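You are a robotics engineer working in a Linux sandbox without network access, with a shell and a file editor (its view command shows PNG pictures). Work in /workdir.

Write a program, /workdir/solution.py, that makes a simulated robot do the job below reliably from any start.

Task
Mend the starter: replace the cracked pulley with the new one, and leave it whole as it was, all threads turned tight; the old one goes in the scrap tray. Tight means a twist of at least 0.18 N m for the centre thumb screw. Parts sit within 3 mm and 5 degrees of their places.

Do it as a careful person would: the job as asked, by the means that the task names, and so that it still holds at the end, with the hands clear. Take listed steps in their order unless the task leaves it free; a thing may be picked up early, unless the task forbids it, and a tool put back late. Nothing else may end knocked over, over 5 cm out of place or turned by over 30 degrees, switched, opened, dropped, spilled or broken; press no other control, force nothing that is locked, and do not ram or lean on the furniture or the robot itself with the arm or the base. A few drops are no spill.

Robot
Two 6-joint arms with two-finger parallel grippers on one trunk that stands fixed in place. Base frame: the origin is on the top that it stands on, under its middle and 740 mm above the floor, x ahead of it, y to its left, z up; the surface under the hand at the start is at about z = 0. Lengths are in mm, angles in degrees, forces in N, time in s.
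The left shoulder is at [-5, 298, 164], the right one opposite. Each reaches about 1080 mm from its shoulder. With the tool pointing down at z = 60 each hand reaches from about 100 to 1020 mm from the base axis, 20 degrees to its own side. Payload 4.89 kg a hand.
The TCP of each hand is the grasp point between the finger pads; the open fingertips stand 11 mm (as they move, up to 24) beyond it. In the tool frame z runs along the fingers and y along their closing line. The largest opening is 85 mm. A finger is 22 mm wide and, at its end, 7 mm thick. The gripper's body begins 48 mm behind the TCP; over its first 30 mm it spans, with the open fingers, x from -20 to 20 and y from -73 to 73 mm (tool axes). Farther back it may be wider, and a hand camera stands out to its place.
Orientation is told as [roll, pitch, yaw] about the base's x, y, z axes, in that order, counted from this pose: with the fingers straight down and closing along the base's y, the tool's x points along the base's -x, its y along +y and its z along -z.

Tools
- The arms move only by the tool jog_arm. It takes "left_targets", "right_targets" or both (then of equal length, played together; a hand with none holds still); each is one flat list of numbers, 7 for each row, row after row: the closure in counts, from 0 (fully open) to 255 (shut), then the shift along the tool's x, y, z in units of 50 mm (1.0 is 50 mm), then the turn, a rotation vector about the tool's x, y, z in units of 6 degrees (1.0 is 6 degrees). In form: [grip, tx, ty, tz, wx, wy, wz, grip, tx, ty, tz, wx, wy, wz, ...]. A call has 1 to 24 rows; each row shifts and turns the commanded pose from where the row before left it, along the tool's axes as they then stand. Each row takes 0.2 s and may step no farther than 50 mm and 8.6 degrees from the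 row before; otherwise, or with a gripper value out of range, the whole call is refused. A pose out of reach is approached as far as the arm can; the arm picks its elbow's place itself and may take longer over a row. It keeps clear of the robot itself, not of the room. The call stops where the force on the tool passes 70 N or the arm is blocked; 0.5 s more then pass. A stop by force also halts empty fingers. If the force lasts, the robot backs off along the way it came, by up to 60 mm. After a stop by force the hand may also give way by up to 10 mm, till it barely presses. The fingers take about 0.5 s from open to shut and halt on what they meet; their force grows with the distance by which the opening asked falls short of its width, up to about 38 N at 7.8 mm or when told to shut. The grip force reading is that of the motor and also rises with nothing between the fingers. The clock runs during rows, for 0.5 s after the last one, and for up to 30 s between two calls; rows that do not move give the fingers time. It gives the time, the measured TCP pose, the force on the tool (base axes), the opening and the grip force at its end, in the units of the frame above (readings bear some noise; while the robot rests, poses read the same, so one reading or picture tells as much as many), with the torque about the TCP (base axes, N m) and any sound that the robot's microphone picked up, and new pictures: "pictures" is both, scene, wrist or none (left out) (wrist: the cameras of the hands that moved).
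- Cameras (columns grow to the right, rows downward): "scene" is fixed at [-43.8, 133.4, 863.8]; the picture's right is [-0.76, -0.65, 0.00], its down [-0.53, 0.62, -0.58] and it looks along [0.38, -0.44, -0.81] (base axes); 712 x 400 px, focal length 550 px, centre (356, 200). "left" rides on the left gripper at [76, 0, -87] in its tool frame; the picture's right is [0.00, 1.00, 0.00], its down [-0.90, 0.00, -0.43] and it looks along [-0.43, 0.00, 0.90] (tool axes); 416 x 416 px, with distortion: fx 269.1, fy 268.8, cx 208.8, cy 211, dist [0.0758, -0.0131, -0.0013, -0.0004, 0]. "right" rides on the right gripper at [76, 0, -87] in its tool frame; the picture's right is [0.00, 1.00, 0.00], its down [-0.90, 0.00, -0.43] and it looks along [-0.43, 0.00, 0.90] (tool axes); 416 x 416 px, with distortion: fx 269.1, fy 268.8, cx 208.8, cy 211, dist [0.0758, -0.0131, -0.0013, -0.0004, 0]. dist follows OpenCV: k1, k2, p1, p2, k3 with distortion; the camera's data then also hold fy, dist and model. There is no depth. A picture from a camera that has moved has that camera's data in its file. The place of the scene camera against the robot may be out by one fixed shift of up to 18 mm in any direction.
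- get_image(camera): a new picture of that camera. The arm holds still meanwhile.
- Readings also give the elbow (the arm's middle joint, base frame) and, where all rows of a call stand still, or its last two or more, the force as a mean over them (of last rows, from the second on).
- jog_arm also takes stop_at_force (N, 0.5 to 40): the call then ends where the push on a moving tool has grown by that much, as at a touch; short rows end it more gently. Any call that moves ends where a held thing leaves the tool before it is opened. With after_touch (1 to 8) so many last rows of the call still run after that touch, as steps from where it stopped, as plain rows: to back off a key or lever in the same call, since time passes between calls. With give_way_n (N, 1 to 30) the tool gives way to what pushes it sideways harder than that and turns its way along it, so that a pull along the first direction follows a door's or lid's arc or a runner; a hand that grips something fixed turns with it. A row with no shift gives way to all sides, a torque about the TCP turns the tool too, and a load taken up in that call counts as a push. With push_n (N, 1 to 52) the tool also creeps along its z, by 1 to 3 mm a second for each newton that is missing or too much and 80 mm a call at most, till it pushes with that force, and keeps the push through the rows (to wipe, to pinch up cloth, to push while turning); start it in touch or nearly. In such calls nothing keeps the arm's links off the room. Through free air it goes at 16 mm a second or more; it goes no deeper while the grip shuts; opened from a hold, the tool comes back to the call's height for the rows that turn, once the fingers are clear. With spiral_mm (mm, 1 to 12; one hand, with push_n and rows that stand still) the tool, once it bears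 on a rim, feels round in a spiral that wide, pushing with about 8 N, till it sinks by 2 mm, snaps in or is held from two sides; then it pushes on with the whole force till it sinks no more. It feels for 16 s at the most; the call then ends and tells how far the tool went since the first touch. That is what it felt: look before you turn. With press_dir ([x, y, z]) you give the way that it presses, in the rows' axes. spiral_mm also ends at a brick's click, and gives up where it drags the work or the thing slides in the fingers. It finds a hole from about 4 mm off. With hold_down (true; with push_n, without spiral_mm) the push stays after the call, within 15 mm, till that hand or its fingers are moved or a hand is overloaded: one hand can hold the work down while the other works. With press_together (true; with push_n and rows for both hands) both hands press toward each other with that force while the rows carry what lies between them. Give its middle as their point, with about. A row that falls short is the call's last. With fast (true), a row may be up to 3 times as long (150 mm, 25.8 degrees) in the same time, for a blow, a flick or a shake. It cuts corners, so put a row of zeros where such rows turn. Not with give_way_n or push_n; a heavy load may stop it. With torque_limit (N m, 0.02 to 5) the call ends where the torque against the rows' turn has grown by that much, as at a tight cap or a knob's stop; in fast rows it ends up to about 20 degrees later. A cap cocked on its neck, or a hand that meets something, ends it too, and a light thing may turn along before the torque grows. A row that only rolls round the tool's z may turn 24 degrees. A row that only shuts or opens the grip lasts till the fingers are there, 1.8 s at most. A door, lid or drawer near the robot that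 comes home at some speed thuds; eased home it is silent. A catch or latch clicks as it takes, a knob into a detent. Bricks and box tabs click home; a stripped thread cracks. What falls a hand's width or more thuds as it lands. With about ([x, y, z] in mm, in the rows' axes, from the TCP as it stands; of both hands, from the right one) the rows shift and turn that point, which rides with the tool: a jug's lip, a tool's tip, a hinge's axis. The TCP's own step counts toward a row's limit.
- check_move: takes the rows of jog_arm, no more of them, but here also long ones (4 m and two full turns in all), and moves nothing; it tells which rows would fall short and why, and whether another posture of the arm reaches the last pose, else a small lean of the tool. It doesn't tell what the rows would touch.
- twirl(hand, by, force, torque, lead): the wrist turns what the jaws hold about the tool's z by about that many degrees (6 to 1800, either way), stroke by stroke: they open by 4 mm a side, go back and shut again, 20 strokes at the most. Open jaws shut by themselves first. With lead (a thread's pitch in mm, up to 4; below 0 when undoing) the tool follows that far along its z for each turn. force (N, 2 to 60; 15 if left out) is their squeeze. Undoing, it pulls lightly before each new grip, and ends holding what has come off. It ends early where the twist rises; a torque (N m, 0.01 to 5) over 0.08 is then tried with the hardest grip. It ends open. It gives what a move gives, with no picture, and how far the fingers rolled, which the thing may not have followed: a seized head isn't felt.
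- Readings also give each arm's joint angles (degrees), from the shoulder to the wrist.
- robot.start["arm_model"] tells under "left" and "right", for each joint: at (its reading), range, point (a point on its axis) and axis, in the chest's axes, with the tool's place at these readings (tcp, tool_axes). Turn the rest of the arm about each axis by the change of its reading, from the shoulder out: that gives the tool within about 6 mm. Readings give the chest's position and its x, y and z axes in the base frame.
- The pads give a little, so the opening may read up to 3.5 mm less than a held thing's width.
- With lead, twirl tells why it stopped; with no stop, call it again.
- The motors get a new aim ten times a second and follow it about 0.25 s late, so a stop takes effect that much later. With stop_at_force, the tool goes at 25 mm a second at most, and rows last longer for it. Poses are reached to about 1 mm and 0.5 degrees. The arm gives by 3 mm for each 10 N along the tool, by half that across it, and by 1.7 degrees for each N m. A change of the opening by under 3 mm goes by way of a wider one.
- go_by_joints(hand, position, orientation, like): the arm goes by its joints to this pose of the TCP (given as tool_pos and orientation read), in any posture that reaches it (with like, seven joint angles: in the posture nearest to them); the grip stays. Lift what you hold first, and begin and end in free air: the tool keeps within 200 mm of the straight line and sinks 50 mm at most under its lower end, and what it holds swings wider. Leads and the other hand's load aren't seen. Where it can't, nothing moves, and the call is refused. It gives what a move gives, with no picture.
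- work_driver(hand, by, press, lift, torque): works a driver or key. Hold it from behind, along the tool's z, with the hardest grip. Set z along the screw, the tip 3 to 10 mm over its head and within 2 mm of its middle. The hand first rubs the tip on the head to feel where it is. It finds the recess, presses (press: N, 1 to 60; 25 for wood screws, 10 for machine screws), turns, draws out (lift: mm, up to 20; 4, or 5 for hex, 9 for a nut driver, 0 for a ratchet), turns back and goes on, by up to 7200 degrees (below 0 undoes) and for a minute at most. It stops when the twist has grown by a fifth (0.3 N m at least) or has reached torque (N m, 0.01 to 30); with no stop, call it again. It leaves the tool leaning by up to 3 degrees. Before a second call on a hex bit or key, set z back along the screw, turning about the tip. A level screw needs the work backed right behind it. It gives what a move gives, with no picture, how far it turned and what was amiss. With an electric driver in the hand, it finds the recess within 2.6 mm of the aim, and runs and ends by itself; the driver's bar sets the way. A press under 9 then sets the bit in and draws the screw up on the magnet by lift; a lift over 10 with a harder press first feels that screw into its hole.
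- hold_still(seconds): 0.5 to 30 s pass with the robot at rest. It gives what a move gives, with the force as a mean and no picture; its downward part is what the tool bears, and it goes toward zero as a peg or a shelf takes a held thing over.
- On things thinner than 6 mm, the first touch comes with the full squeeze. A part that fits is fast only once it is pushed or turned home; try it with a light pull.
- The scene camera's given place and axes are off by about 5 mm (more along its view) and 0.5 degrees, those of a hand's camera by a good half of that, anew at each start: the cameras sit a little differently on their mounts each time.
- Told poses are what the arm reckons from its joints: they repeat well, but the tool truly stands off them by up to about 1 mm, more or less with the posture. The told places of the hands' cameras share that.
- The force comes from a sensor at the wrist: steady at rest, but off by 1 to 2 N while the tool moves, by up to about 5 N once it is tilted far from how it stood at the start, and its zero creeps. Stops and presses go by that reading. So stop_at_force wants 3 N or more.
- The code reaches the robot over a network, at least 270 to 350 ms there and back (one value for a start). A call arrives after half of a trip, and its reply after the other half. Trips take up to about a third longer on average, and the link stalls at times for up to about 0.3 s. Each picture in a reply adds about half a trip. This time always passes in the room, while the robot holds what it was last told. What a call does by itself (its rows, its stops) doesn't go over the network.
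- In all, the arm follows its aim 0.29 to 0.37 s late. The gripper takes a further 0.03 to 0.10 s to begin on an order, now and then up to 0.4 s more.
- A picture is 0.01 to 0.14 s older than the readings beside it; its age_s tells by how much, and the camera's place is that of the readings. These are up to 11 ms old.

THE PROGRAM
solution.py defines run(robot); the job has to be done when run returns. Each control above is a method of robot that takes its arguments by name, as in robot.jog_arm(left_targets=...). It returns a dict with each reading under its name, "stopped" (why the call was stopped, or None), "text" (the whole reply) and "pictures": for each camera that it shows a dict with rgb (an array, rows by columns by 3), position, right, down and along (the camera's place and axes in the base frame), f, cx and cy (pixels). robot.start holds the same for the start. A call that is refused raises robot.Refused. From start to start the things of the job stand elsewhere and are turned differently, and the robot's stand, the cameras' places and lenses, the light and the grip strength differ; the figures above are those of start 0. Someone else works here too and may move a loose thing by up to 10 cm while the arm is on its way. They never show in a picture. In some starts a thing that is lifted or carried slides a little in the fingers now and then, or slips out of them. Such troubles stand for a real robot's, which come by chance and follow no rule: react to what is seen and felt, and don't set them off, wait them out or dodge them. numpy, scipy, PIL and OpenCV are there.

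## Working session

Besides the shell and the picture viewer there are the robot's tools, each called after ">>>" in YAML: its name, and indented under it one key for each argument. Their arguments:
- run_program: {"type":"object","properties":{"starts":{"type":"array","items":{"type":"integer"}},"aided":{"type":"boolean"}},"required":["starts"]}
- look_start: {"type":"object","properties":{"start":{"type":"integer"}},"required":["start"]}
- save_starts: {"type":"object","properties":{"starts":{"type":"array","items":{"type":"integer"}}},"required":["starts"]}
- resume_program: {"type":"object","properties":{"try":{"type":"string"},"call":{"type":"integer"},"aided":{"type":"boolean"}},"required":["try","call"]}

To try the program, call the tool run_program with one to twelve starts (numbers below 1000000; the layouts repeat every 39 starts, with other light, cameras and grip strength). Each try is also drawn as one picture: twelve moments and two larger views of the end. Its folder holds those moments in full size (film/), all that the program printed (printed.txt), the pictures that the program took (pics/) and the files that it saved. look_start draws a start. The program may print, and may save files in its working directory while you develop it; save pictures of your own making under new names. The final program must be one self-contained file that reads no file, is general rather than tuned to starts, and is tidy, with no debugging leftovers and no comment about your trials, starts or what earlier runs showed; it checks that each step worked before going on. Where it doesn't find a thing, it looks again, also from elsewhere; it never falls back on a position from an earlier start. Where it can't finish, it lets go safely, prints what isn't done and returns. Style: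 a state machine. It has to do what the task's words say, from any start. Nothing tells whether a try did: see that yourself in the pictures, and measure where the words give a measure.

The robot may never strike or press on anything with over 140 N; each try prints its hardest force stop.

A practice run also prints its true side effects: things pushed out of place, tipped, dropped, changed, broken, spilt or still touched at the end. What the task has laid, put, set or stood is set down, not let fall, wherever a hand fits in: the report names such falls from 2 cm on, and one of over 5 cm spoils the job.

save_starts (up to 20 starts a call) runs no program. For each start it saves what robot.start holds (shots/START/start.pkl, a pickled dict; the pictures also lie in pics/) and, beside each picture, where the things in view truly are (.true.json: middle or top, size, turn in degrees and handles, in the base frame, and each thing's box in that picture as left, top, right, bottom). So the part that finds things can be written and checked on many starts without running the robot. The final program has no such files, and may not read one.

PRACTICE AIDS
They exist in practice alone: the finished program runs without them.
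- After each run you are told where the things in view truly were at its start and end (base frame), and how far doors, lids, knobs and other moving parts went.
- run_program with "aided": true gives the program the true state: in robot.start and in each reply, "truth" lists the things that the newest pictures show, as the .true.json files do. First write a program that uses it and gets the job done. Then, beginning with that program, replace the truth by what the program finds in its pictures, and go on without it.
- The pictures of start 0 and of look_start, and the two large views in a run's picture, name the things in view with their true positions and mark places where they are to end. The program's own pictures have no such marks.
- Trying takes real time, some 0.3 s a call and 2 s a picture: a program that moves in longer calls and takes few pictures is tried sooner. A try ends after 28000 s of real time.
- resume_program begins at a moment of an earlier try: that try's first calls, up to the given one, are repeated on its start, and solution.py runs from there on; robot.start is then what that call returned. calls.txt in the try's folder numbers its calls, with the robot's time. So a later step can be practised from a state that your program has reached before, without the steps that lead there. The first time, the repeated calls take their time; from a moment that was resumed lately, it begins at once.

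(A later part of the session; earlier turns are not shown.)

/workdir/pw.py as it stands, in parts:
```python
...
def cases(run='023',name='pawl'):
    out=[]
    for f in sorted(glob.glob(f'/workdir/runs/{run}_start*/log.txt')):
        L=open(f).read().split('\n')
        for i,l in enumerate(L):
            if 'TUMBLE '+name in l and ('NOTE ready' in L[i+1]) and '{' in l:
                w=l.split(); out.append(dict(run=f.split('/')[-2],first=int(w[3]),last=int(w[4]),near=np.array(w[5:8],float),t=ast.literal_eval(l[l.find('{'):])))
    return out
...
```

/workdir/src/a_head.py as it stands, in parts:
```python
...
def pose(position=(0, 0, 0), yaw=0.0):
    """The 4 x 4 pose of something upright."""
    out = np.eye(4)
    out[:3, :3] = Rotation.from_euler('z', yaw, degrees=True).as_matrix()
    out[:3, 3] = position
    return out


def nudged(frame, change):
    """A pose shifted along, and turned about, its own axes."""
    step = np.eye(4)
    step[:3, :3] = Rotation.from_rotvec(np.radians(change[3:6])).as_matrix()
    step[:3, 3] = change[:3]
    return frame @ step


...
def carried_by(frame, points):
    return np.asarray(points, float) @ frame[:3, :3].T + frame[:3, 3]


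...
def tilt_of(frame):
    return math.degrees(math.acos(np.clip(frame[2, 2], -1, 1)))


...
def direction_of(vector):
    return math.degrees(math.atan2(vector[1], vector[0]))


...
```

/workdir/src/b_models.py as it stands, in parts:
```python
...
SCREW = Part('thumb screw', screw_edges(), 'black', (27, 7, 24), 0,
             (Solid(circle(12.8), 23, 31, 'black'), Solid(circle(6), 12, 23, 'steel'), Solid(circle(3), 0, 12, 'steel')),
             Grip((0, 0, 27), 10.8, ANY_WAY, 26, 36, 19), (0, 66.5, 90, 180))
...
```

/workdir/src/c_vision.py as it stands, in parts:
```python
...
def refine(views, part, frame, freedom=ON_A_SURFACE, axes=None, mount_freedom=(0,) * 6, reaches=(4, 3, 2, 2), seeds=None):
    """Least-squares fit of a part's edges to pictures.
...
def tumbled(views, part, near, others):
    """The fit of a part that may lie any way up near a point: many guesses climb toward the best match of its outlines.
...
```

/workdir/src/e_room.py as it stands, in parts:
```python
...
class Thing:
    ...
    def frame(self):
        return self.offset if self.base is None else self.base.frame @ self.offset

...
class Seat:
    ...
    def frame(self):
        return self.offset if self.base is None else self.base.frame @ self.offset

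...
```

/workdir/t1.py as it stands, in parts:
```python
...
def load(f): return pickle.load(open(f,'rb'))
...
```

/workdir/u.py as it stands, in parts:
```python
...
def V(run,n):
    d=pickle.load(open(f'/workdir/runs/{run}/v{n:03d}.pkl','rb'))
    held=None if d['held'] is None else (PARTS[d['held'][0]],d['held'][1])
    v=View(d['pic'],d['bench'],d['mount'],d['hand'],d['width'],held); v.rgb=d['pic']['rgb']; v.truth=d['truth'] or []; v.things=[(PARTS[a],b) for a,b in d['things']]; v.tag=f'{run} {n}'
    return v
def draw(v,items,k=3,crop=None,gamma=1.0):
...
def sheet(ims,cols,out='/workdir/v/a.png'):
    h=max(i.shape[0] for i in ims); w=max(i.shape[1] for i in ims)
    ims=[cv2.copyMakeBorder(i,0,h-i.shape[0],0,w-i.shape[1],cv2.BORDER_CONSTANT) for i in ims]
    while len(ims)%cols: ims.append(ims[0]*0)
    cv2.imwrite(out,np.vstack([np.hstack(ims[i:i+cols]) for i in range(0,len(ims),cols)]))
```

```bash
cd /workdir && cat u.py pw.py sw.py s.py ed.py && ls runs | tail -5 && ls runs/*026* | head -30 && python3 s.py 026 | cut -c1-220 | head -150
```

```text
"""offline helpers for vNNN.pkl"""
import pickle,time,sys,glob
for f in ('a_head','b_models','c_vision'): exec(open(f'/workdir/src/{f}.py').read())
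np.set_printoptions(suppress=True,linewidth=200,precision=2)
PARTS={p.name:p for p in list(globals().values()) if isinstance(p,Part)}
def V(run,n):
    d=pickle.load(open(f'/workdir/runs/{run}/v{n:03d}.pkl','rb'))
    held=None if d['held'] is None else (PARTS[d['held'][0]],d['held'][1])
    v=View(d['pic'],d['bench'],d['mount'],d['hand'],d['width'],held); v.rgb=d['pic']['rgb']; v.truth=d['truth'] or []; v.things=[(PARTS[a],b) for a,b in d['things']]; v.tag=f'{run} {n}'
    return v
def draw(v,items,k=3,crop=None,gamma=1.0):
    rgb=(255*(v.rgb/255.)**gamma).astype(np.uint8)
    im=cv2.resize(rgb[:,:,::-1],None,fx=k,fy=k,interpolation=cv2.INTER_CUBIC)
    for part,fr in items:
        rows=v.showing(part,fr)
        if not len(rows): continue
        px,ac,st=v.edges_near(rows,fr,2); uv=v.project(carried_by(fr,rows[:,:3])); ok=(st>EDGE_STRENGTH)&(np.linalg.norm(px-uv,axis=1)<0.9)
        for p,o in zip(uv,ok): cv2.circle(im,tuple(np.round(((p+.5)*k-.5)*16).astype(int)),18,(0,255,0) if o else (255,0,255),-1,cv2.LINE_AA,4)
    if crop is not None:
        c,h=crop
        if len(c)==3: c=v.project(np.array(c,float))
        im=cv2.copyMakeBorder(im,600,600,600,600,cv2.BORDER_CONSTANT); x,y=int(np.clip(c[0],0,416)*k)+600,int(np.clip(c[1],0,416)*k)+600; h=int(h*k); im=im[y-h:y+h,x-h:x+h].copy()
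    cv2.putText(im,v.tag,(3,12),0,0.4,(0,255,255),1)
    return im
def sheet(ims,cols,out='/workdir/v/a.png'):
    h=max(i.shape[0] for i in ims); w=max(i.shape[1] for i in ims)
    ims=[cv2.copyMakeBorder(i,0,h-i.shape[0],0,w-i.shape[1],cv2.BORDER_CONSTANT) for i in ims]
    while len(ims)%cols: ims.append(ims[0]*0)
    cv2.imwrite(out,np.vstack([np.hstack(ims[i:i+cols]) for i in range(0,len(ims),cols)]))
from u import *
import re,ast
from multiprocessing import Pool
def cases(run='023',name='pawl'):
    out=[]
    for f in sorted(glob.glob(f'/workdir/runs/{run}_start*/log.txt')):
        L=open(f).read().split('\n')
        for i,l in enumerate(L):
            if 'TUMBLE '+name in l and ('NOTE ready' in L[i+1]) and '{' in l:
                w=l.split(); out.append(dict(run=f.split('/')[-2],first=int(w[3]),last=int(w[4]),near=np.array(w[5:8],float),t=ast.literal_eval(l[l.find('{'):])))
    return out
def outl(v,part,fr,k,h):
    im=draw(v,[(LOOSE_PAWL,fr)],k=k,crop=(carried_by(fr,PAWL.middle),h)); return im
RESTS=[nudged(nudged(np.eye(4),[0,0,0,r,0,0]),[0,0,0,0,0,a]) for r,a in ((0,12),(180,12),(90,9.4),(-90,15.4))]
def att(views,fr):
    mid=carried_by(fr,PAWL.middle); ax=carried_by(fr,(20,-5.9,5))-carried_by(fr,(-6,1,5))
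    fits=[]
    for rest in RESTS:
        for end in (0,180):
            axes=pose(mid,direction_of(ax)+end)
            start=nudged(axes@rest,[*-PAWL.middle,0,0,0])
            fits.append(refine(views,LOOSE_PAWL,start,(3,3,3,0,0,15),axes,reaches=(5,4,3,2,2)))
    return fits
def one(c):
    vs=[V(c['run'],n) for n in range(c['first'],c['last']+1)]
    others=[(p,f) for p,f in vs[0].things]
    fit=tumbled(vs,PAWL,c['near'],others); t0=time.time()
    fits=att(vs,fit.frame); b=max(range(8),key=lambda i:fits[i].quality)
    return '%-12s %3d T%3d z%d est%3.0f | %s -> %d %s err %s %.1fs'%(c['run'],c['last'],c['t']['tilt'],c['t']['centre'][2],tilt_of(fit.frame),' '.join('%2.0f'%(100*f.quality) for f in fits),b,['flat','flip','A','B'][b//2],np.round(carried_by(fits[b].frame,PAWL.middle)-c['t']['centre'],1),time.time()-t0),[outl(v,PAWL,fits[b].frame,4,24) for v in vs]
if __name__=='__main__':
    cv2.setNumThreads(1)
    R=Pool(2).map(one,cases()); print('\n'.join(r[0] for r in R)); sheet(sum([r[1] for r in R[::4]],[]),8)
from u import *
exec(open('/workdir/src/d_arm.py').read()); exec(open('/workdir/src/e_room.py').read())
def go(run,ns,part,centre,half):
    vs=[V(run,n) for n in ns]; room=Room(); room.bare,room.height=pickle.load(open(f'/workdir/runs/{run}/room.pkl','rb'))
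    others=vs[0].things; grid=level_grid(centre,half,4.0); t0=time.time()
    pts=blobs(vs,part,grid,room.heights()[room.cell(grid)]<30,others); t1=time.time()
    print(run,ns,'%.1fs'%(t1-t0),[ (t['centre'],t['tilt']) for v in vs for t in v.truth if 'thumb screw' in t['name']][:1])
    for p in pts:
        s=[v for v in vs if v.sees(p)]; f=tumbled(s,part,p,others); print('  ',p,len(s),'q%.2f'%f.quality,carried_by(f.frame,part.middle),'%.0f'%tilt_of(f.frame))
    print('  %.1fs'%(time.time()-t1))
    return vs
if __name__=='__main__':
    go('023_start0',range(11,15),SCREW,(310,-290),170)
    vs=go('023_start7',range(int(sys.argv[1]),int(sys.argv[2])),SCREW,(330,-280),450)
    sheet([draw(v,[],k=1) for v in vs],4)
import sys,re,glob
import numpy as np
run=sys.argv[1]
for d in sorted(glob.glob(f'runs/{run}_start*'),key=lambda d:int(d.split('start')[-1])):
    if len(sys.argv)>2 and d.split('start')[-1] not in sys.argv[2:]: continue
    out=[];state='';hold=None;last={};nchk=0;t=0
    for l in open(d+'/log.txt'):
        w=l.split()
        try: t=float(w[0])
        except Exception: out.append('EXC '+l.strip()[:150]); continue
        k=w[1]
        if k=='STATE': state=w[2]
        elif k=='chk': nchk+=1
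        elif k=='TROUBLE': out.append('%.0f T:%s'%(t,' '.join(w[2:])))
        elif k=='hold': hold=np.array(re.search(r'\[(.*?)\]',l)[1].split(),float)
        elif k=='load':
            o=np.array(re.search(r'\[(.*?)\]',l)[1].split(),float); q=float(re.search(r' (\d\.\d\d) ',l)[1])
            if hold is not None and np.abs(o-hold).max()>1.3 or q<0.7: out.append('%.0f slide %s q%.2f %s %s'%(t,w[2],q,np.round(o-hold,1),l[l.find('tilt'):].strip()))
            hold=o
        elif k=='rec':
            name=re.search(r'rec (.*?) (True|False)',l)
            if name[2]=='False': out.append('%.0f %s norec %s'%(t,state,name[1]))
            else:
                p=np.array(re.search(r'\[(.*?)\]',l)[1].split(),float); e=re.search(r'ERR \[(.*?)\] z(\S+) yaw (\S+)',l)
                if e and state[:3]!='cal':
                    er=np.array(e[1].split(),float)
                    if np.abs(er).max()>1.5 or abs(float(e[2]))>1.5 or abs(float(e[3]))>3: out.append('%.0f %s err %s %s'%(t,state,name[1],l[l.find('ERR'):].strip()))
                if name[1] in last and np.linalg.norm(p-last[name[1]])>12 and name[1] in('housing','screw stand','scrap tray'): out.append('%.0f MOVED %s %s'%(t,name[1],p-last[name[1]]))
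                last[name[1]]=p
        elif k=='lower' and w[2]=='False': out.append('%.0f %s lower %s'%(t,state,' '.join(w[3:5])))
        elif k=='twists': out.append('%.0f %s'%(t,' '.join(w[2:])))
        elif k=='jog':
            if 'heard' in l: out.append('%.0f %s'%(t,l[l.find('heard'):].strip()[:60]))
            if 'push_n\': 5' in l: out.append('%.0f %s wiggle'%(t,state))
            if 'out of reach' in l or 'blocked' in l or 'passed its limit' in l: out.append('%.0f %s %s'%(t,state,l.strip()[-110:]))
        elif k=='TUMBLE':
            last['tum']='%.0f   loc %s v%s %s'%(t,w[2],w[4],re.sub(' +',' ',l[l.find(' q'):].strip().replace("'centre': ",'').replace("'tilt': ",'T').replace('.0','')))
        elif k=='end' and w[2]=='find_fallen' and 'tum' in last: out.append(last.pop('tum'))
        elif k=='NOTE': out.append('%.0f %s'%(t,' '.join(w[2:])))
    print('==',d.split('_')[-1],'t=%.0f'%t,'chk',nchk,'last',state)
    prev=None
    for o in out[:int(70)]:
        if o.split(' ',1)[1]!=prev: print('   ',o[:170])
        prev=o.split(' ',1)[1]
def sub(f,a,b,n=1):
    f='/workdir/src/'+f if not f.startswith('/') else f
    s=open(f).read(); assert s.count(a)>=1,(f,a); assert n==0 or s.count(a)==1,('many',f,a); open(f,'w').write(s.replace(a,b))
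def cut(f,a,b,new):
    f='/workdir/src/'+f
    s=open(f).read(); i=s.index(a); j=s.index(b,i) if b else len(s); open(f,'w').write(s[:i]+new+s[j:])
026_start2
026_start21
026_start26
026_start7
026_start8
runs/026_start0:
calls.txt
film
film.png
log.txt
pics
printed.txt
room.pkl
solution.py
v001.pkl
v002.pkl
v003.pkl
v004.pkl
v005.pkl
v006.pkl
v007.pkl
v008.pkl
v009.pkl
v010.pkl
v011.pkl
v012.pkl
v013.pkl
v014.pkl
v015.pkl
v016.pkl
v017.pkl
v018.pkl
v019.pkl
v020.pkl
v021.pkl
== start0 t=409 chk 0 last stow_screw
    156 induced drop of thumb screw u 0.27 [ 287.1 -340.2 101.6 0.1 -0. -178.7]
    160 T:stow_screw the thumb screw slipped out of the fingers
    228 ready False tilt 67
    228   loc thumb_screw v18 q0.56 [ 375.4 -290.3 7.2] tilt 67 ERR [ 3.4 0.7 -1.8] {[372, -291, 9], T64}
    248 picked w 26.0/25.5 lean -0 -> 67 in hand [0.5 0. 5.4]
    261 set down [ 290.9 -221.6 79.5 0.1 65.8 29.9]
    278 ready True tilt 0 0.18/0.41 0.15/0.50 1.00/0.50 1.00/0.50 0.20/0.50
    278   loc thumb_screw v22 q0.51 [ 269.8 -232.6 20.1] tilt 30 ERR [-6.2 -2.6 4.1] {[276, -230, 16], T0}
    293 induced drop of thumb screw u 0.05 [ 276.3 -228.3 82.5 0. 0. -125.9]
    297 T:stow_screw the thumb screw slipped out of the fingers
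    377 ready True tilt 0 0.67/0.23 0.82/0.50 0.40/0.25 1.00/0.50 1.00/0.50
    377   loc thumb_screw v36 q0.39 [ 267.9 -228.8 19.4] tilt 28 ERR [-7.1 0.2 3.4] {[275, -229, 16], T0}
    402 stow_screw wiggle
    409 reached remove_plate
== start2 t=496 chk 2 last stow_screw
    187 induced drop of thumb screw u 0.92 [ 292.2 -246.2 88.8 0. 0. -142. ]
    192 T:stow_screw the thumb screw slipped out of the fingers
    261 ready False tilt 33
    261   loc thumb_screw v18 q0.53 [ 284.2 -248.9 39.7] tilt 33 ERR [-6.8 -2.9 3.7] {[291, -246, 36], T0}
    278 picked w 25.9/25.5 lean -0 -> 33 in hand [0.3 0. 4.9]
    292 set down [ 244.6 -158.2 86.5 0. 33. -165. ]
    308 ready False tilt 67
    308   loc thumb_screw v22 q0.53 [ 262.9 -151.3 7.2] tilt 67 ERR [ 1.9 -1.3 -1.8] {[261, -150, 9], T65}
    324 picked w 25.7/25.4 lean 0 -> 67 in hand [-0. 0. 5.8]
    338 set down [ 277.1 -145.2 77.5 -0.1 66.3 0.1]
    366 ready True tilt 0 0.97/0.50 1.00/0.50 1.00/0.50 1.00/0.50
    366   loc thumb_screw v26 q0.55 [ 262.6 -145.6 13.9] tilt 0 ERR [ 1.6 0.4 -2.1] {[261, -146, 16], T0}
    383 induced drop of thumb screw u 0.14 [ 263.6 -150.4 89.7 -0. 0.1 -202.4]
    387 T:stow_screw the thumb screw slipped out of the fingers
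    466 ready True tilt 0 1.00/0.50 1.00/0.50 1.00/0.50 1.00/0.50
    466   loc thumb_screw v35 q0.57 [ 263.1 -149.8 14.1] tilt 0 ERR [ 0.1 1.2 -1.9] {[263, -151, 16], T0}
    496 reached remove_plate
== start7 t=613 chk 8 last give_up
    159 induced drop of thumb screw u 0.98 [ 394.3 -133.3 87.4 -0.1 -0.1 -173.3]
    163 T:stow_screw the thumb screw slipped out of the fingers
    284 ready False tilt 90
    284   loc thumb_screw v26 q0.58 [ 398.5 -117.4 32.4] tilt 90 ERR [ 1.5 -1.4 0.4] {[397, -116, 32], T83}
    304 picked w 25.6/25.4 lean -15 -> 67 in hand [-0.1 0. 5.8]
    321 set down [ 295.7 -162.8 77.7 -0.2 66.8 -150.3]
    337 ready True tilt 0 1.00/0.50 0.97/0.50 1.00/0.50 0.97/0.50
    337   loc thumb_screw v30 q0.45 [ 307.9 -154.9 14.2] tilt 0 ERR [-1.1 1.1 -1.8] {[309, -156, 16], T0}
    353 induced drop of thumb screw u 0.73 [ 369.7 -137.7 88.5 -0.2 0.1 44.3]
    357 T:stow_screw the thumb screw slipped out of the fingers
    417 ready False tilt 180
    417   loc thumb_screw v39 q0.90 [ 320.8 -182.8 24.1] tilt 180 ERR [ 0.8 -0.8 8.1] {[320, -182, 16], T180}
    434 T:right_fallen the fingers did not close on the thumb screw
    450 ready False tilt 180
    450   loc thumb_screw v43 q0.88 [ 320.6 -182.5 24.3] tilt 180 ERR [ 0.6 -0.5 8.3] {[320, -182, 16], T180}
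    466 T:right_fallen the fingers did not close on the thumb screw
    481 ready False tilt 180
    481   loc thumb_screw v47 q0.89 [ 320.8 -183.6 24.3] tilt 180 None None
    497 T:right_fallen the fingers did not close on the thumb screw
    518 ready False tilt 180
    518   loc thumb_screw v51 q0.89 [ 321.7 -183.4 24.4] tilt 180 ERR [ 0.7 -0.4 8.4] {[321, -183, 16], T180}
    534 T:right_fallen the fingers did not close on the thumb screw
    552 ready False tilt 180
    552   loc thumb_screw v55 q0.91 [ 321.7 -183. 24.4] tilt 180 ERR [ 0.7 -0. 8.4] {[321, -183, 16], T180}
    569 T:right_fallen the fingers did not close on the thumb screw
    593 ready False tilt 180
    593   loc thumb_screw v59 q0.89 [ 322. -183. 24.2] tilt 180 None None
    609 T:right_fallen the fingers did not close on the thumb screw
== start8 t=733 chk 0 last give_up
    152 induced drop of thumb screw u 0.89 [ 396.3 -138.3 132.8 0.4 0.1 -172.1]
    158 T:stow_screw the thumb screw slipped out of the fingers
    235 ready False tilt 30
    235   loc thumb_screw v18 q0.48 [ 387.6 -136.7 39.1] tilt 30 ERR [-6.4 0.3 3.1] {[394, -137, 36], T0}
    255 picked w 26.0/25.5 lean 0 -> -30 in hand [-0.5 0. 6.5]
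    268 set down [327.3 -68. 86.2 -0.1 -30. -15. ]
    292 ready False tilt 56
    292   loc thumb_screw v22 q0.59 [340.6 -72.3 10.9] tilt 56 ERR [ 0.6 -0.3 1.9] {[340, -72, 9], T64}
    310 picked w 25.7/25.6 lean 0 -> 56 in hand [-0.4 0. 6.4]
    322 set down [350.5 -54.7 83.4 0.1 55.5 45.3]
    340 ready False tilt 51
    340   loc thumb_screw v26 q0.61 [335.1 -73.7 10.7] tilt 51 ERR [ 2.1 -0.7 1.7] {[333, -73, 9], T64}
    358 picked w 25.7/25.4 lean -0 -> 51 in hand [0.1 0. 6.6]
    370 set down [349.4 -55.4 84.6 0.2 51. 45.1]
    388 ready False tilt 53
    388   loc thumb_screw v30 q0.67 [333.9 -71.2 10.7] tilt 53 ERR [ 0.9 -0.2 1.7] {[333, -71, 9], T64}
    406 picked w 25.7/25.5 lean 0 -> 53 in hand [0.1 0. 5.7]
    418 set down [350.9 -54.7 84.1 -0.1 52.5 44.8]
    435 ready False tilt 51
    435   loc thumb_screw v34 q0.62 [335.7 -72.7 11. ] tilt 51 ERR [1.7 0.3 2. ] {[334, -73, 9], T64}
    455 picked w 26.0/25.6 lean 0 -> 51 in hand [0.2 0. 6.1]
    466 set down [346.9 -52.9 84.3 0.3 51.5 60.1]
    484 ready False tilt 53
    484   loc thumb_screw v38 q0.63 [334.5 -72.4 10.6] tilt 53 ERR [ 1.5 -0.4 1.6] {[333, -72, 9], T64}
    501 picked w 25.7/25.4 lean -0 -> 53 in hand [0. 0. 6.4]
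    513 set down [350.1 -55.5 83.5 -0.1 52.7 45. ]
    530 ready False tilt 52
    530   loc thumb_screw v42 q0.65 [336.4 -71.4 10.6] tilt 52 ERR [ 1.4 -0.4 1.6] {[335, -71, 9], T64}
    548 picked w 26.0/25.5 lean -0 -> 52 in hand [ 0.1 -0. 5.7]
    560 set down [355.6 -50. 83.7 0. 52.3 45. ]
    577 ready False tilt 51
    577   loc thumb_screw v46 q0.60 [339.1 -67.1 10.9] tilt 51 ERR [ 1.1 -0.1 1.9] {[338, -67, 9], T64}
    596 picked w 25.7/25.6 lean -0 -> 51 in hand [-0. 0. 5.9]
    608 set down [351.8 -42.5 85. 0.2 50.8 60. ]
    626 ready False tilt 54
    626   loc thumb_screw v50 q0.65 [342.6 -63. 10.1] tilt 54 ERR [ 2.6 -1. 1.1] {[340, -62, 9], T64}
    626 T:right_fallen the thumb screw does not come to stand upright
    646 ready False tilt 67
    646   loc thumb_screw v54 q0.65 [341.6 -61.2 8.2] tilt 67 ERR [ 1.6 0.8 -0.8] {[340, -62, 9], T64}
    646 T:right_fallen the thumb screw does not come to stand upright
    665 ready False tilt 56
    665   loc thumb_screw v58 q0.66 [342.4 -63.1 9.9] tilt 56 ERR [ 2.4 -1.1 0.9] {[340, -62, 9], T64}
    665 T:right_fallen the thumb screw does not come to stand upright
    686 ready False tilt 57
    686   loc thumb_screw v62 q0.64 [342.4 -63. 9.5] tilt 57 ERR [ 2.4 -1. 0.5] {[340, -62, 9], T64}
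    686 T:right_fallen the thumb screw does not come to stand upright
    705 ready False tilt 55
    705   loc thumb_screw v66 q0.66 [342.4 -62.8 10.1] tilt 55 ERR [ 2.4 -0.8 1.1] {[340, -62, 9], T64}
    705 T:right_fallen the thumb screw does not come to stand upright
    726 ready False tilt 67
    726   loc thumb_screw v70 q0.64 [341.6 -61. 7.9] tilt 67 ERR [ 1.6 1. -1.1] {[340, -62, 9], T64}
    726 T:right_fallen the thumb screw does not come to stand upright
== start13 t=406 chk 0 last give_up
    146 induced drop of thumb screw u 0.19 [ 329.4 -285.6 103.3 0. -0. -172.8]
    149 T:stow_screw the thumb screw slipped out of the fingers
    205 ready False tilt 180
    205   loc thumb_screw v18 q0.71 [ 310.2 -247.7 28.1] tilt 180 ERR [0.2 0.3 9.1] {[310, -248, 19], T180}
    222 T:right_fallen the fingers did not close on the thumb screw
    239 ready False tilt 180
    239   loc thumb_screw v22 q0.71 [ 310.4 -248.1 28. ] tilt 180 ERR [ 0.4 -0.1 9. ] {[310, -248, 19], T180}
    255 T:right_fallen the fingers did not close on the thumb screw
    274 ready False tilt 180
    274   loc thumb_screw v26 q0.68 [ 309.3 -247.1 27.9] tilt 180 ERR [-0.7 0.9 8.9] {[310, -248, 19], T180}
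    290 T:right_fallen the fingers did not close on the thumb screw
    308 ready False tilt 180
    308   loc thumb_screw v30 q0.70 [ 309.3 -247.2 28.3] tilt 180 None None
    324 T:right_fallen the fingers did not close on the thumb screw
    343 ready False tilt 180
    343   loc thumb_screw v34 q0.71 [ 308.5 -246.8 28.1] tilt 180 None None
    360 T:right_fallen the fingers did not close on the thumb screw
    386 ready False tilt 180
    386   loc thumb_screw v38 q0.71 [ 309.5 -246.6 28. ] tilt 180 ERR [-0.5 0.4 9. ] {[310, -247, 19], T180}
    403 T:right_fallen the fingers did not close on the thumb screw
== start17 t=464 chk 0 last give_up
    149 induced drop of thumb screw u 0.13 [ 274.7 -347.4 102.7 -0. -0. 30.4]
    153 T:stow_screw the thumb screw slipped out of the fingers
    218 ready False tilt 90
    218   loc thumb_screw v18 q0.76 [ 366. -222.8 13.1] tilt 90 ERR [2. 0.2 0.1] {[364, -223, 13], T90}
    230 T:right_fallen the fingers met something on their way down
    258 ready False tilt 90
    258   loc thumb_screw v22 q0.76 [ 365.9 -224. 12.5] tilt 90 ERR [ 1.9 0. -0.5] {[364, -224, 13], T90}
    278 T:right_fallen the fingers met something on their way down
    307 ready False tilt 90
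    307   loc thumb_screw v26 q0.74 [ 366.2 -224. 12.5] tilt 90 ERR [ 2.2 -0. -0.5] {[364, -224, 13], T90}
    322 T:right_fallen the fingers met something on their way down
    354 ready False tilt 90
    354   loc thumb_screw v30 q0.86 [ 365.5 -224.3 13. ] tilt 90 ERR [ 1.5 -0.3 -0. ] {[364, -224, 13], T90}
```

```bash
cd /workdir && cat > sc1.py <<'EOF'
from u import *
ims=[]
for run,last in (('026_start7',39),('026_start13',18),('026_start8',26),('026_start17',18),('026_start0',22)):
    for n in range(last-3,last+1):
        v=V(run,n)
        T=[t for k in range(last-3,last+1) for t in V(run,k).truth if 'thumb' in t['name']]
        ims.append(draw(v,[],k=3,crop=(T[0]['centre'],62),gamma=0.6))
    print(run,T[0])
sheet(ims,4)
EOF
python3 sc1.py
```

```text
026_start7 {'name': 'centre thumb screw', 'centre': [320.0, -182.0, 16.0], 'size': [26.0, 26.0, 31.0], 'yaw': 109.0, 'tilt': 180, 'foot_top_z': [0.0, 31.0]}
026_start13 {'name': 'centre thumb screw', 'centre': [310.0, -248.0, 19.0], 'size': [26.0, 26.0, 31.0], 'yaw': -171.0, 'tilt': 180, 'foot_top_z': [3.0, 34.0]}
026_start8 {'name': 'centre thumb screw', 'centre': [333.0, -73.0, 9.0], 'size': [26.0, 26.0, 31.0], 'yaw': -59.0, 'tilt': 64, 'foot_top_z': [-14.0, 32.0]}
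026_start17 {'name': 'centre thumb screw', 'centre': [364.0, -223.0, 13.0], 'size': [26.0, 26.0, 31.0], 'yaw': 90.0, 'tilt': 90, 'foot_top_z': [-1.0, 27.0]}
026_start0 {'name': 'centre thumb screw', 'centre': [276.0, -230.0, 16.0], 'size': [26.0, 26.0, 31.0], 'yaw': 49.0, 'tilt': 0, 'foot_top_z': [0.0, 31.0]}
```

View /workdir/v/a.png

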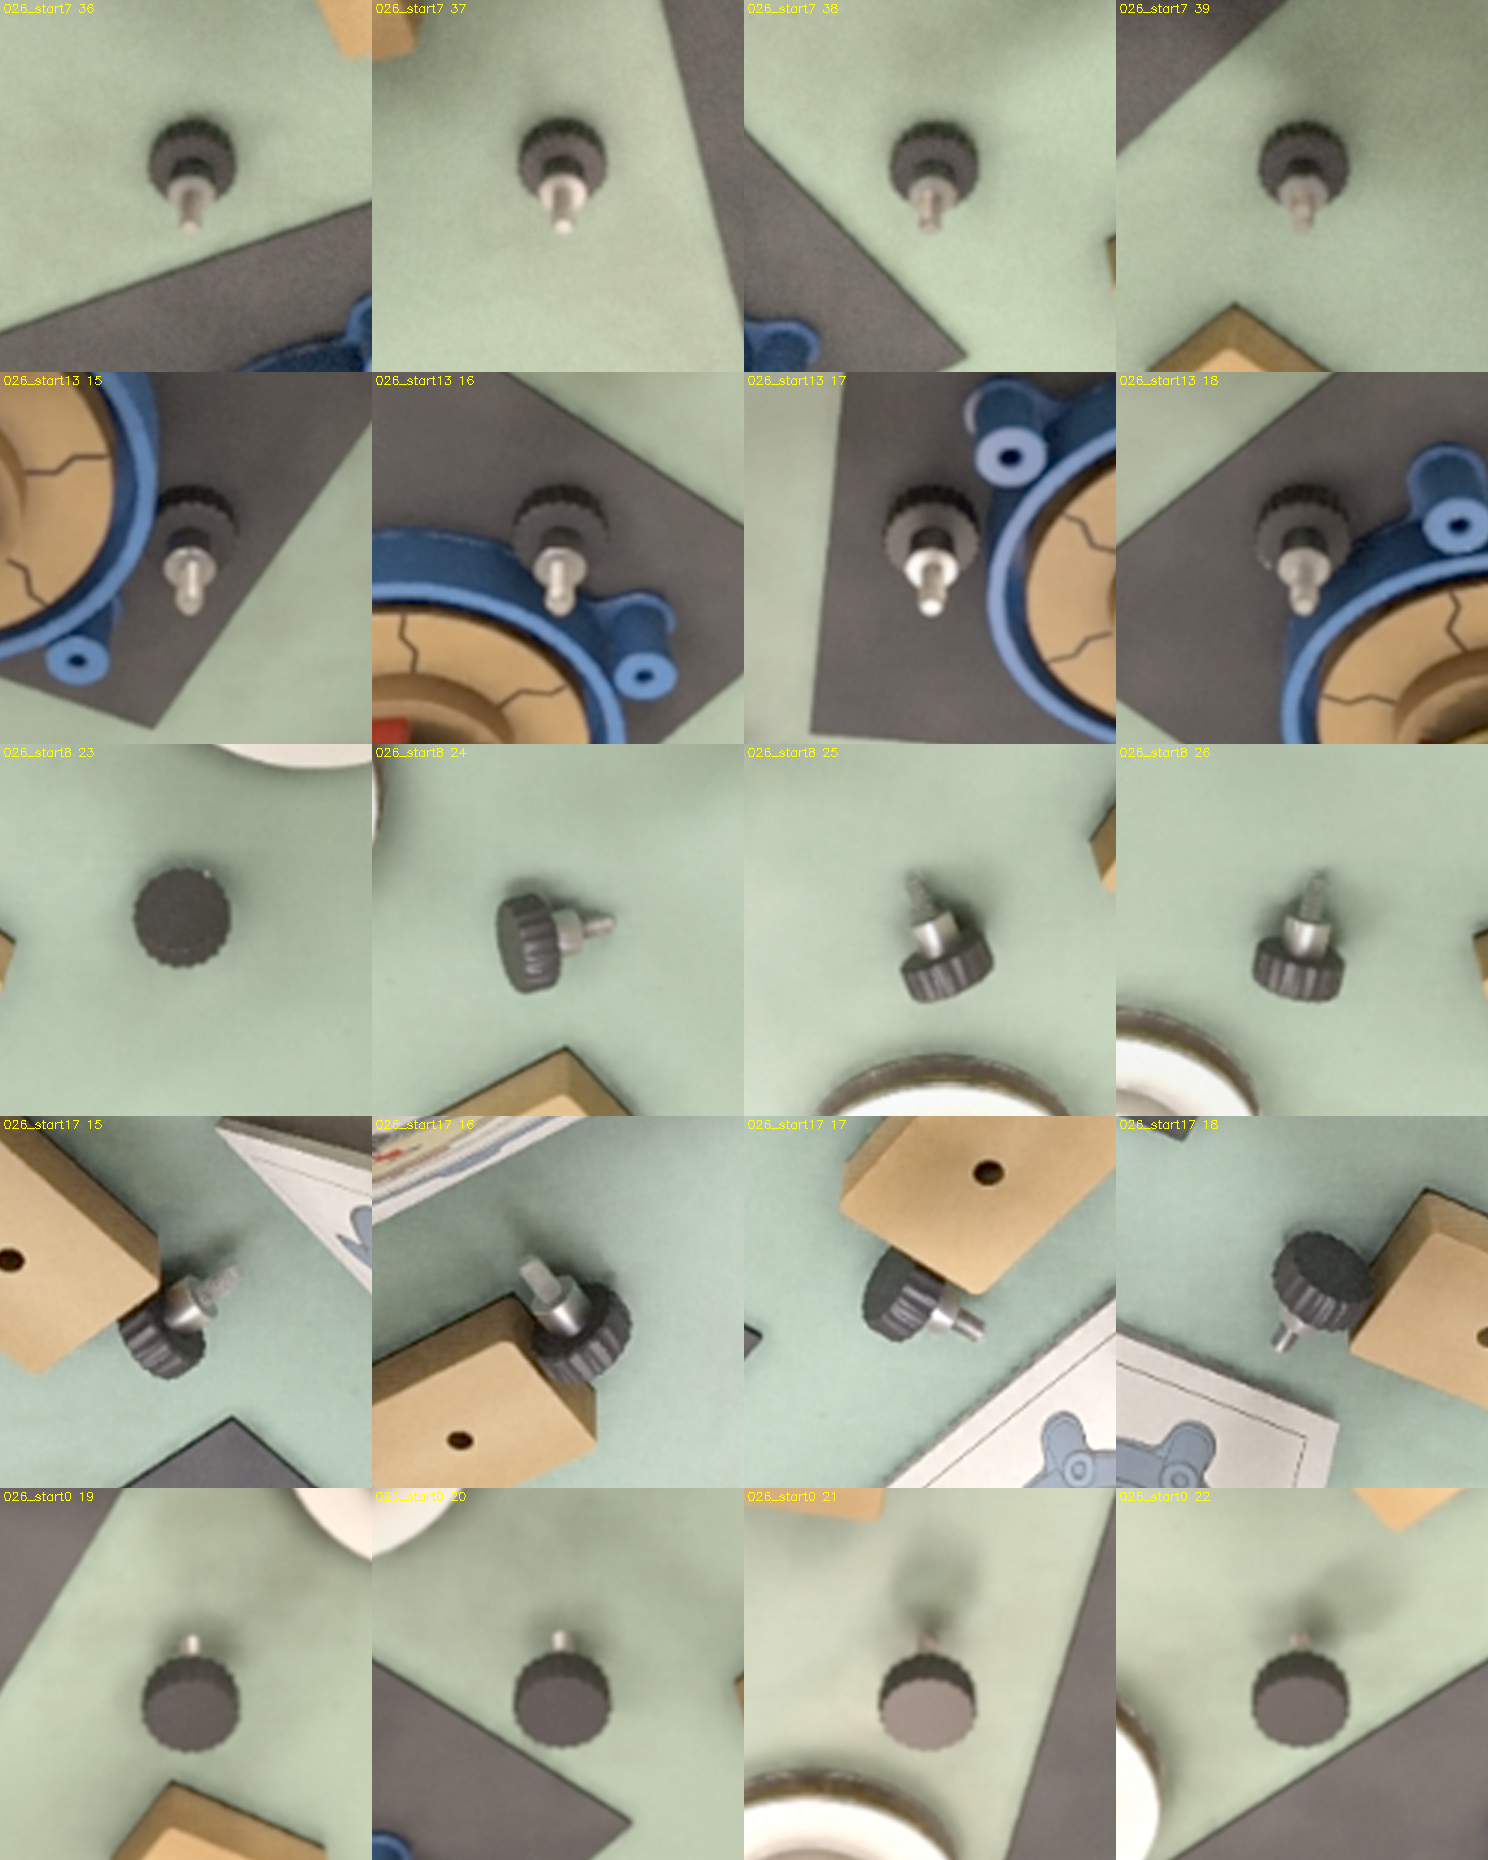

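```bash
cd /workdir && python3 s.py 026 17 21 26 | cut -c1-200; cat > sc2.py <<'EOF'
from u import *
from pw import cases
from multiprocessing import Pool
def one(c):
    vs=[V(c['run'],n) for n in range(c['first'],c['last']+1)]
    fit=tumbled(vs,SCREW,c['near'],vs[0].things)
    return dict(c,frame=fit.frame,q=fit.quality)
if __name__=='__main__':
    cv2.setNumThreads(1)
    C=cases('023','thumb')+cases('026','thumb')+cases('022','thumb')
    print(len(C))
    pickle.dump(Pool(2).map(one,C),open('screwcases.pkl','wb'))
EOF
time python3 sc2.py; nproc
```

```text
== start17 t=464 chk 0 last give_up
    149 induced drop of thumb screw u 0.13 [ 274.7 -347.4 102.7 -0. -0. 30.4]
    153 T:stow_screw the thumb screw slipped out of the fingers
    218 ready False tilt 90
    218   loc thumb_screw v18 q0.76 [ 366. -222.8 13.1] tilt 90 ERR [2. 0.2 0.1] {[364, -223, 13], T90}
    230 T:right_fallen the fingers met something on their way down
    258 ready False tilt 90
    258   loc thumb_screw v22 q0.76 [ 365.9 -224. 12.5] tilt 90 ERR [ 1.9 0. -0.5] {[364, -224, 13], T90}
    278 T:right_fallen the fingers met something on their way down
    307 ready False tilt 90
    307   loc thumb_screw v26 q0.74 [ 366.2 -224. 12.5] tilt 90 ERR [ 2.2 -0. -0.5] {[364, -224, 13], T90}
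    322 T:right_fallen the fingers met something on their way down
    354 ready False tilt 90
    354   loc thumb_screw v30 q0.86 [ 365.5 -224.3 13. ] tilt 90 ERR [ 1.5 -0.3 -0. ] {[364, -224, 13], T90}
    366 T:right_fallen the fingers met something on their way down
    394 ready False tilt 90
    394   loc thumb_screw v34 q0.74 [ 365.7 -223.9 12.7] tilt 90 ERR [ 1.7 0.1 -0.3] {[364, -224, 13], T90}
    409 T:right_fallen the fingers met something on their way down
    442 ready False tilt 90
    442   loc thumb_screw v38 q0.76 [ 365.4 -223.9 12.8] tilt 90 ERR [ 1.4 0.1 -0.2] {[364, -224, 13], T90}
    460 T:right_fallen the fingers met something on their way down
== start21 t=1289 chk 0 last give_up
    156 induced drop of thumb screw u 0.02 [ 315.2 -319. 103.1 0. -0. -170.9]
    161 T:stow_screw the thumb screw slipped out of the fingers
    341 T:find_fallen the thumb screw is not to be found
    341   loc thumb_screw v35 q0.25 [ 310.9 -322.4 58.2] tilt 90 ERR [-3.1 -2.4 2.2] {[314, -320, 56], T0}
    568 T:find_fallen the thumb screw is not to be found
    568   loc thumb_screw v66 q0.24 [ 187. -121. 21.7] tilt 126 ERR [-127. 199. -34.3] {[314, -320, 56], T0}
    749 T:find_fallen the thumb screw is not to be found
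    749   loc thumb_screw v93 q0.24 [ 186.8 -121. 20.7] tilt 125 ERR [-127.2 199. -35.3] {[314, -320, 56], T0}
    929 T:find_fallen the thumb screw is not to be found
    929   loc thumb_screw v120 q0.30 [ 186.7 -121.4 23.3] tilt 130 ERR [-127.3 198.6 -32.7] {[314, -320, 56], T0}
    1090 T:find_fallen the thumb screw is not to be found
    1090   loc thumb_screw v143 q0.27 [ 186.5 -121.3 22.2] tilt 129 ERR [-127.5 198.7 -33.8] {[314, -320, 56], T0}
    1282 T:find_fallen the thumb screw is not to be found
    1282   loc thumb_screw v170 q0.23 [ 210.7 -106.8 20.8] tilt 51 ERR [-103.3 213.2 -35.2] {[314, -320, 56], T0}
== start26 t=592 chk 0 last give_up
    143 induced drop of thumb screw u 0.16 [ 326.2 -192. 103.5 -0.1 -0.1 47.1]
    147 T:stow_screw the thumb screw slipped out of the fingers
    206 ready False tilt 90
    206   loc thumb_screw v18 q0.73 [198.8 -54.2 12. ] tilt 90 ERR [-2.2 -1.2 -1. ] {[201, -53, 13], T90}
    222 T:right_fallen the fingers met something on their way down
    237 ready False tilt 90
    237   loc thumb_screw v22 q0.80 [204.3 -63.5 12.4] tilt 90 ERR [-2.7 -1.5 -0.6] {[207, -62, 13], T90}
    250 T:right_fallen the fingers met something on their way down
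    266 ready False tilt 90
    266   loc thumb_screw v26 q0.76 [204.4 -62.5 13.1] tilt 90 ERR [-2.6 -0.5 0.1] {[207, -62, 13], T90}
    281 picked w 12.5/11.9 lean 0 -> 67 in hand [-7. 0. 5.7]
    293 set down [ 168. -116.9 64.6 -0.2 67.1 -135.4]
    312 ready False tilt 67
    312   loc thumb_screw v30 q0.51 [ 185.4 -102.9 7.7] tilt 67 ERR [-2.6 0.1 -1.3] {[188, -103, 9], T64}
    332 picked w 25.2/25.5 lean 0 -> 67 in hand [0.1 0. 6.3]
    345 set down [ 162.9 -122.2 77. 0.2 66.4 -135.1]
    364 ready True tilt 0 0.97/0.50 1.00/0.50 0.80/0.25 0.97/0.50 0.36/0.31
    364   loc thumb_screw v34 q0.46 [ 172.5 -110.7 14.1] tilt 0 ERR [-2.5 0.3 -1.9] {[175, -111, 16], T0}
    378 induced drop of thumb screw u 0.84 [356.9 -43.2 88.3 0. 0. 28.1]
    383 T:stow_screw the thumb screw slipped out of the fingers
    456 ready False tilt 180
    456   loc thumb_screw v43 q0.86 [323. 3.8 24.7] tilt 180 ERR [-1. -1.2 8.7] {[324, 5, 16], T180}
    471 T:right_fallen the fingers did not close on the thumb screw
    494 ready False tilt 180
    494   loc thumb_screw v47 q0.90 [322.7 4.1 24.7] tilt 180 None None
    510 T:right_fallen the fingers did not close on the thumb screw
    535 ready False tilt 180
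    535   loc thumb_screw v51 q0.91 [323. 3.6 24.8] tilt 180 None None
    550 T:right_fallen the fingers did not close on the thumb screw
    568 ready False tilt 180
    568   loc thumb_screw v55 q0.89 [323.1 3.9 14.6] tilt 180 None None
    584 picked w 26.1/25.6 lean -0 -> 67 in hand [-0. -0. 3.2]
    588 T:right_fallen the thumb screw slipped out of the fingers
59
2
real	1m31.015s
user	2m38.887s
sys	0m9.189s
```

```bash
cd /workdir && cat > sc3.py <<'EOF'
from u import *
from multiprocessing import Pool
C=pickle.load(open('screwcases.pkl','rb'))
def at_rest(vs,frame,part=SCREW):
    fits=[]
    mid=carried_by(frame,part.middle); ax=direction_of(frame[:3,2])
    for tilt in (0,64.5,90,180):
        if abs(tilt-tilt_of(frame))>40: continue
        for dz in (0,-4,-8):
            axes=pose(mid+[0,0,dz],ax)
            g=nudged(nudged(axes,[0,0,0,0,tilt,0]),[*-part.middle,0,0,0])
            fits.append((refine(vs,replace(part,period=360),g,(3,3,3,0,0,15*(tilt%180>0)),axes,reaches=(5,4,3,2,2)),tilt,dz))
    return fits
def one(c):
    vs=[V(c['run'],n) for n in range(c['first'],c['last']+1)]
    fits=at_rest(vs,c['frame']); b=max(fits,key=lambda f:f[0].quality)
    e=lambda f: np.round(carried_by(f,(0,0,15.5))-c['t']['centre'],1)
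    return '%-12s %3d T%3d z%2d | q%.2f est%4.0f %-17s | %-28s -> %5.1f err %s'%(c['run'],c['last'],c['t']['tilt'],c['t']['centre'][2],c['q'],tilt_of(c['frame']),e(c['frame']),' '.join('%2.0f'%(100*f[0].quality) for f in fits),b[1],e(b[0].frame)),[draw(v,[(SCREW,b[0].frame)],k=3,crop=(c['t']['centre'],32),gamma=.6) for v in vs]
if __name__=='__main__':
    cv2.setNumThreads(1)
    R=Pool(2).map(one,C); print('\n'.join(r[0] for r in R)); sheet(sum([(r[1]+[r[1][0]*0]*4)[:4] for r in R[::3]],[]),8)
EOF
time python3 sc3.py
```

```text
023_start0    16 T  0 z16 | q0.12 est  51 [140.4 -90.2  -1.4] | 18 38 25 18 22 28            ->  64.5 err [134.  -90.   -1.6]
023_start0    28 T  0 z16 | q0.40 est  26 [-7.1  0.5  1.9]  | 86 86 86 40 32 33            ->   0.0 err [ 0.5  1.3 -1.3]
023_start0    32 T 64 z 9 | q0.67 est  67 [ 2.   0.4 -1.5]  | 85 84 33 31 31 28            ->  64.5 err [1.4 0.5 0.2]
023_start0    36 T  0 z16 | q0.48 est  28 [-5.7 -2.9  2.9]  | 100 100 100 51 48 49         ->   0.0 err [ 0.6  0.7 -1.5]
023_start0    40 T 64 z 9 | q0.64 est  67 [ 2.1  2.1 -1.2]  | 92 88 41 51 47 51            ->  64.5 err [1.7 0.7 0. ]
023_start0    44 T  0 z16 | q0.48 est  26 [-5.9 -2.5  3. ]  | 100 100 100 50 46 48         ->   0.0 err [ 0.1  0.8 -1.2]
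023_start0    48 T 64 z 9 | q0.58 est  90 [2.6 4.3 2.5]     | 90 78 41 54 54 51            ->  64.5 err [1.8 0.9 0. ]
023_start0    52 T 64 z 9 | q0.61 est  67 [ 0.3 -0.9 -1.3]  | 84 84 45 32 41 41            ->  64.5 err [ 0.5 -0.4 -0.1]
023_start0    56 T  0 z16 | q0.39 est  27 [-6.9  1.8  3. ]  | 98 98 98 41 36 38            ->   0.0 err [ 0.6  1.3 -1.3]
023_start0    60 T  0 z16 | q0.47 est   0 [-1.2  1.3 -1.8]  | 100 100 100                  ->   0.0 err [ 0.8  1.1 -1.3]
023_start7    25 T 90 z13 | q0.25 est  48 [-107.2 -411.9    2.9] | 18 19 22                     ->  64.5 err [-108.5 -407.8   -1.7]
023_start7    28 T 90 z13 | q0.25 est  67 [ -57.9 -446.9   -0.9] | 14 23 23 13 20  9            ->  64.5 err [ -58.7 -442.    -4.8]
023_start7   107 T 90 z13 | q0.30 est  66 [ -54.8 -454.6   -2.6] | 12 10 11 10 10 10            ->  64.5 err [ -52.7 -456.1   -9. ]
023_start7   111 T 90 z13 | q0.29 est  66 [ -54.  -452.1   -2.4] |  8 11 14  8  9 11            ->  64.5 err [ -55.4 -448.2   -7.4]
023_start7   114 T 90 z13 | q0.23 est  66 [ -54.6 -451.    -3. ] | 16 18 17 10 11 11            ->  64.5 err [ -52.8 -441.5   -2.4]
023_start7   117 T 90 z13 | q0.24 est  66 [ -52.3 -451.5   -2.7] | 14 14 13 12 19 18            ->  90.0 err [ -50.4 -453.    -5.6]
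026_start0    18 T 64 z 9 | q0.56 est  67 [ 3.2  0.6 -1.8]  | 86 82 33 41 39 41            ->  64.5 err [1.5 1.5 0.1]
026_start0    22 T  0 z16 | q0.51 est  31 [-6.4 -2.8  3.9]  | 100 100 100 52 48 46         ->   0.0 err [-0.1  1.  -1.3]
026_start0    36 T  0 z16 | q0.39 est  27 [-6.7  0.2  3.5]  | 96 95 96 42 42 31            ->   0.0 err [ 0.8  0.4 -1.1]
026_start13   18 T180 z19 | q0.72 est 180 [-0.2  0.9  9.2]  | 44 35 62                     -> 180.0 err [0.1 0.2 1. ]
026_start13   22 T180 z19 | q0.71 est 180 [ 0.  -0.5  8.9]  | 36 28 54                     -> 180.0 err [0.2 0.4 1. ]
026_start13   26 T180 z19 | q0.69 est 180 [-0.4  1.1  8.8]  | 38 36 51                     -> 180.0 err [0.2 0.4 1.1]
026_start13   38 T180 z19 | q0.71 est 180 [-0.7  0.5  9.2]  | 39 34 44                     -> 180.0 err [-0.4  0.2  1.4]
026_start17   18 T 90 z13 | q0.76 est  90 [2.  0.2 0.1]     | 36 42 33 64 66 38            ->  90.0 err [ 1.6 -0.   0.7]
026_start17   22 T 90 z13 | q0.76 est  90 [ 1.9  0.1 -0.3]  | 42 41 31 57 63 35            ->  90.0 err [ 1.9 -0.8  0.1]
026_start17   26 T 90 z13 | q0.74 est  90 [ 2.3  0.1 -0.5]  | 40 40 31 62 65 39            ->  90.0 err [ 1.8 -0.6  0.2]
026_start17   30 T 90 z13 | q0.86 est  90 [ 1.6 -0.2 -0.1]  | 42 37 34 66 67 29            ->  90.0 err [ 1.3 -0.9  0.3]
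026_start17   34 T 90 z13 | q0.75 est  90 [ 1.9  0.1 -0.2]  | 36 34 31 71 67 39            ->  90.0 err [ 2.  -0.7  0.4]
026_start17   38 T 90 z13 | q0.77 est  90 [ 1.6 -0.1 -0.2]  | 42 38 37 66 66 33            ->  90.0 err [ 1.4 -0.9  0.3]
026_start2    18 T  0 z36 | q0.53 est  33 [-6.8 -2.8  3.7]  | 99 99 99 34 39 37            ->   0.0 err [ 0.1 -0.4 -1.3]
026_start2    22 T 65 z 9 | q0.53 est  67 [ 1.9 -0.7 -1.7]  | 89 89 44 44 34 37            ->  64.5 err [ 0.8 -0.6 -0.2]
026_start2    26 T  0 z16 | q0.55 est   0 [ 1.5  0.4 -2. ]  | 99 99 99                     ->   0.0 err [ 0.2 -0.3 -1.3]
026_start2    35 T  0 z16 | q0.57 est   0 [ 1.5 -0.  -2. ]  | 100 100 100                  ->   0.0 err [ 0.1 -0.4 -1.4]
026_start26   18 T 90 z13 | q0.73 est  90 [-2.1 -1.2 -1.1]  | 35 43 49 79 80 37            ->  90.0 err [-1.7 -0.6  0.2]
026_start26   22 T 90 z13 | q0.80 est  90 [-2.7 -1.5 -0.6]  | 37 39 29 89 89 36            ->  90.0 err [-1.3 -1.2  0.6]
026_start26   26 T 90 z13 | q0.76 est  90 [-2.7 -0.9 -0.5]  | 52 46 41 84 86 31            ->  90.0 err [-2.  -0.3  0.6]
026_start26   30 T 64 z 9 | q0.51 est  67 [-2.6  0.3 -0.9]  | 82 81 47 54 41 40            ->  64.5 err [-1.  -1.1  0.2]
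026_start26   34 T  0 z16 | q0.45 est   0 [-2.   0.5 -2. ]  | 99 99 99                     ->   0.0 err [-0.8  0.  -1.2]
026_start26   43 T180 z16 | q0.86 est 180 [-1.2 -1.   8.4]  | 85 85 86                     -> 180.0 err [-0.8 -0.7  1.3]
026_start7    26 T 83 z32 | q0.58 est  90 [ 1.3 -1.4  0.3]  | 49 43 30 70 70 36            ->  90.0 err [ 0.9 -1.   1.9]
026_start7    30 T  0 z16 | q0.45 est   0 [-1.3  0.2 -1.8]  | 99 99 39                     ->   0.0 err [ 0.7  0.8 -1.1]
026_start7    39 T180 z16 | q0.91 est 180 [ 0.7 -0.8  8.2]  | 88 87 89                     -> 180.0 err [ 0.6 -0.3  1.3]
026_start7    43 T180 z16 | q0.88 est 180 [ 0.9 -0.3  8.5]  | 85 85 85                     -> 180.0 err [ 0.7 -0.3  1.3]
026_start7    51 T180 z16 | q0.90 est 180 [ 0.5 -0.1  8.2]  | 84 84 84                     -> 180.0 err [ 0.6 -0.   1.6]
026_start7    55 T180 z16 | q0.91 est 180 [ 0.9 -0.   8.3]  | 85 85 85                     -> 180.0 err [0.7 0.2 1.6]
026_start8    18 T  0 z36 | q0.48 est  18 [-4.3  0.9  1.8]  | 98 98 98                     ->   0.0 err [ 0.8  0.  -1.3]
026_start8    22 T 64 z 9 | q0.59 est  56 [ 0.7 -0.3  1.9]  | 89 91 91 31 30 39            ->  64.5 err [ 1.6 -0.1  0.2]
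026_start8    26 T 64 z 9 | q0.61 est  51 [ 2.2 -0.5  1.6]  | 86 86 86 41 42 39            ->  64.5 err [1.8 0.6 0.1]
026_start8    30 T 64 z 9 | q0.67 est  53 [ 1.1 -0.2  1.7]  | 90 89 88 42 42 42            ->  64.5 err [1.4 0.6 0.3]
026_start8    34 T 64 z 9 | q0.61 est  51 [1.5 0.  1.7]     | 86 86 88 57 54 54            ->  64.5 err [1.8 0.9 0.4]
026_start8    38 T 64 z 9 | q0.63 est  53 [ 1.6 -0.4  1.7]  | 90 89 89 40 43 41            ->  64.5 err [1.1 1.2 0.2]
026_start8    42 T 64 z 9 | q0.65 est  52 [ 1.2 -0.4  1.7]  | 89 89 89 43 42 38            ->  64.5 err [1.2 1.  0.5]
026_start8    46 T 64 z 9 | q0.60 est  51 [ 1.2 -0.2  1.8]  | 88 88 88 56 55 54            ->  64.5 err [1.8 0.6 0.4]
026_start8    50 T 64 z 9 | q0.65 est  53 [ 2.6 -0.7  1.2]  | 89 89 88 49 48 41            ->  64.5 err [1.6 0.5 0.4]
026_start8    54 T 64 z 9 | q0.65 est  67 [ 1.5  0.9 -1. ]  | 76 76 29 42 42 38            ->  64.5 err [1.7 0.5 0.4]
026_start8    58 T 64 z 9 | q0.66 est  56 [ 2.4 -0.9  1. ]  | 84 84 84 44 39 45            ->  64.5 err [1.5 0.5 0.3]
026_start8    62 T 64 z 9 | q0.64 est  57 [ 2.6 -1.1  0.5]  | 78 78 78 39 41 37            ->  64.5 err [1.6 0.5 0.4]
026_start8    66 T 64 z 9 | q0.66 est  54 [ 2.3 -0.9  1.1]  | 85 85 85 41 43 47            ->  64.5 err [1.5 0.5 0.3]
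026_start8    70 T 64 z 9 | q0.64 est  67 [ 1.6  1.1 -0.8]  | 78 79 36 41 42 38            ->  64.5 err [1.1 0.7 0.5]
real	0m6.669s
user	0m11.822s
sys	0m0.202s
```

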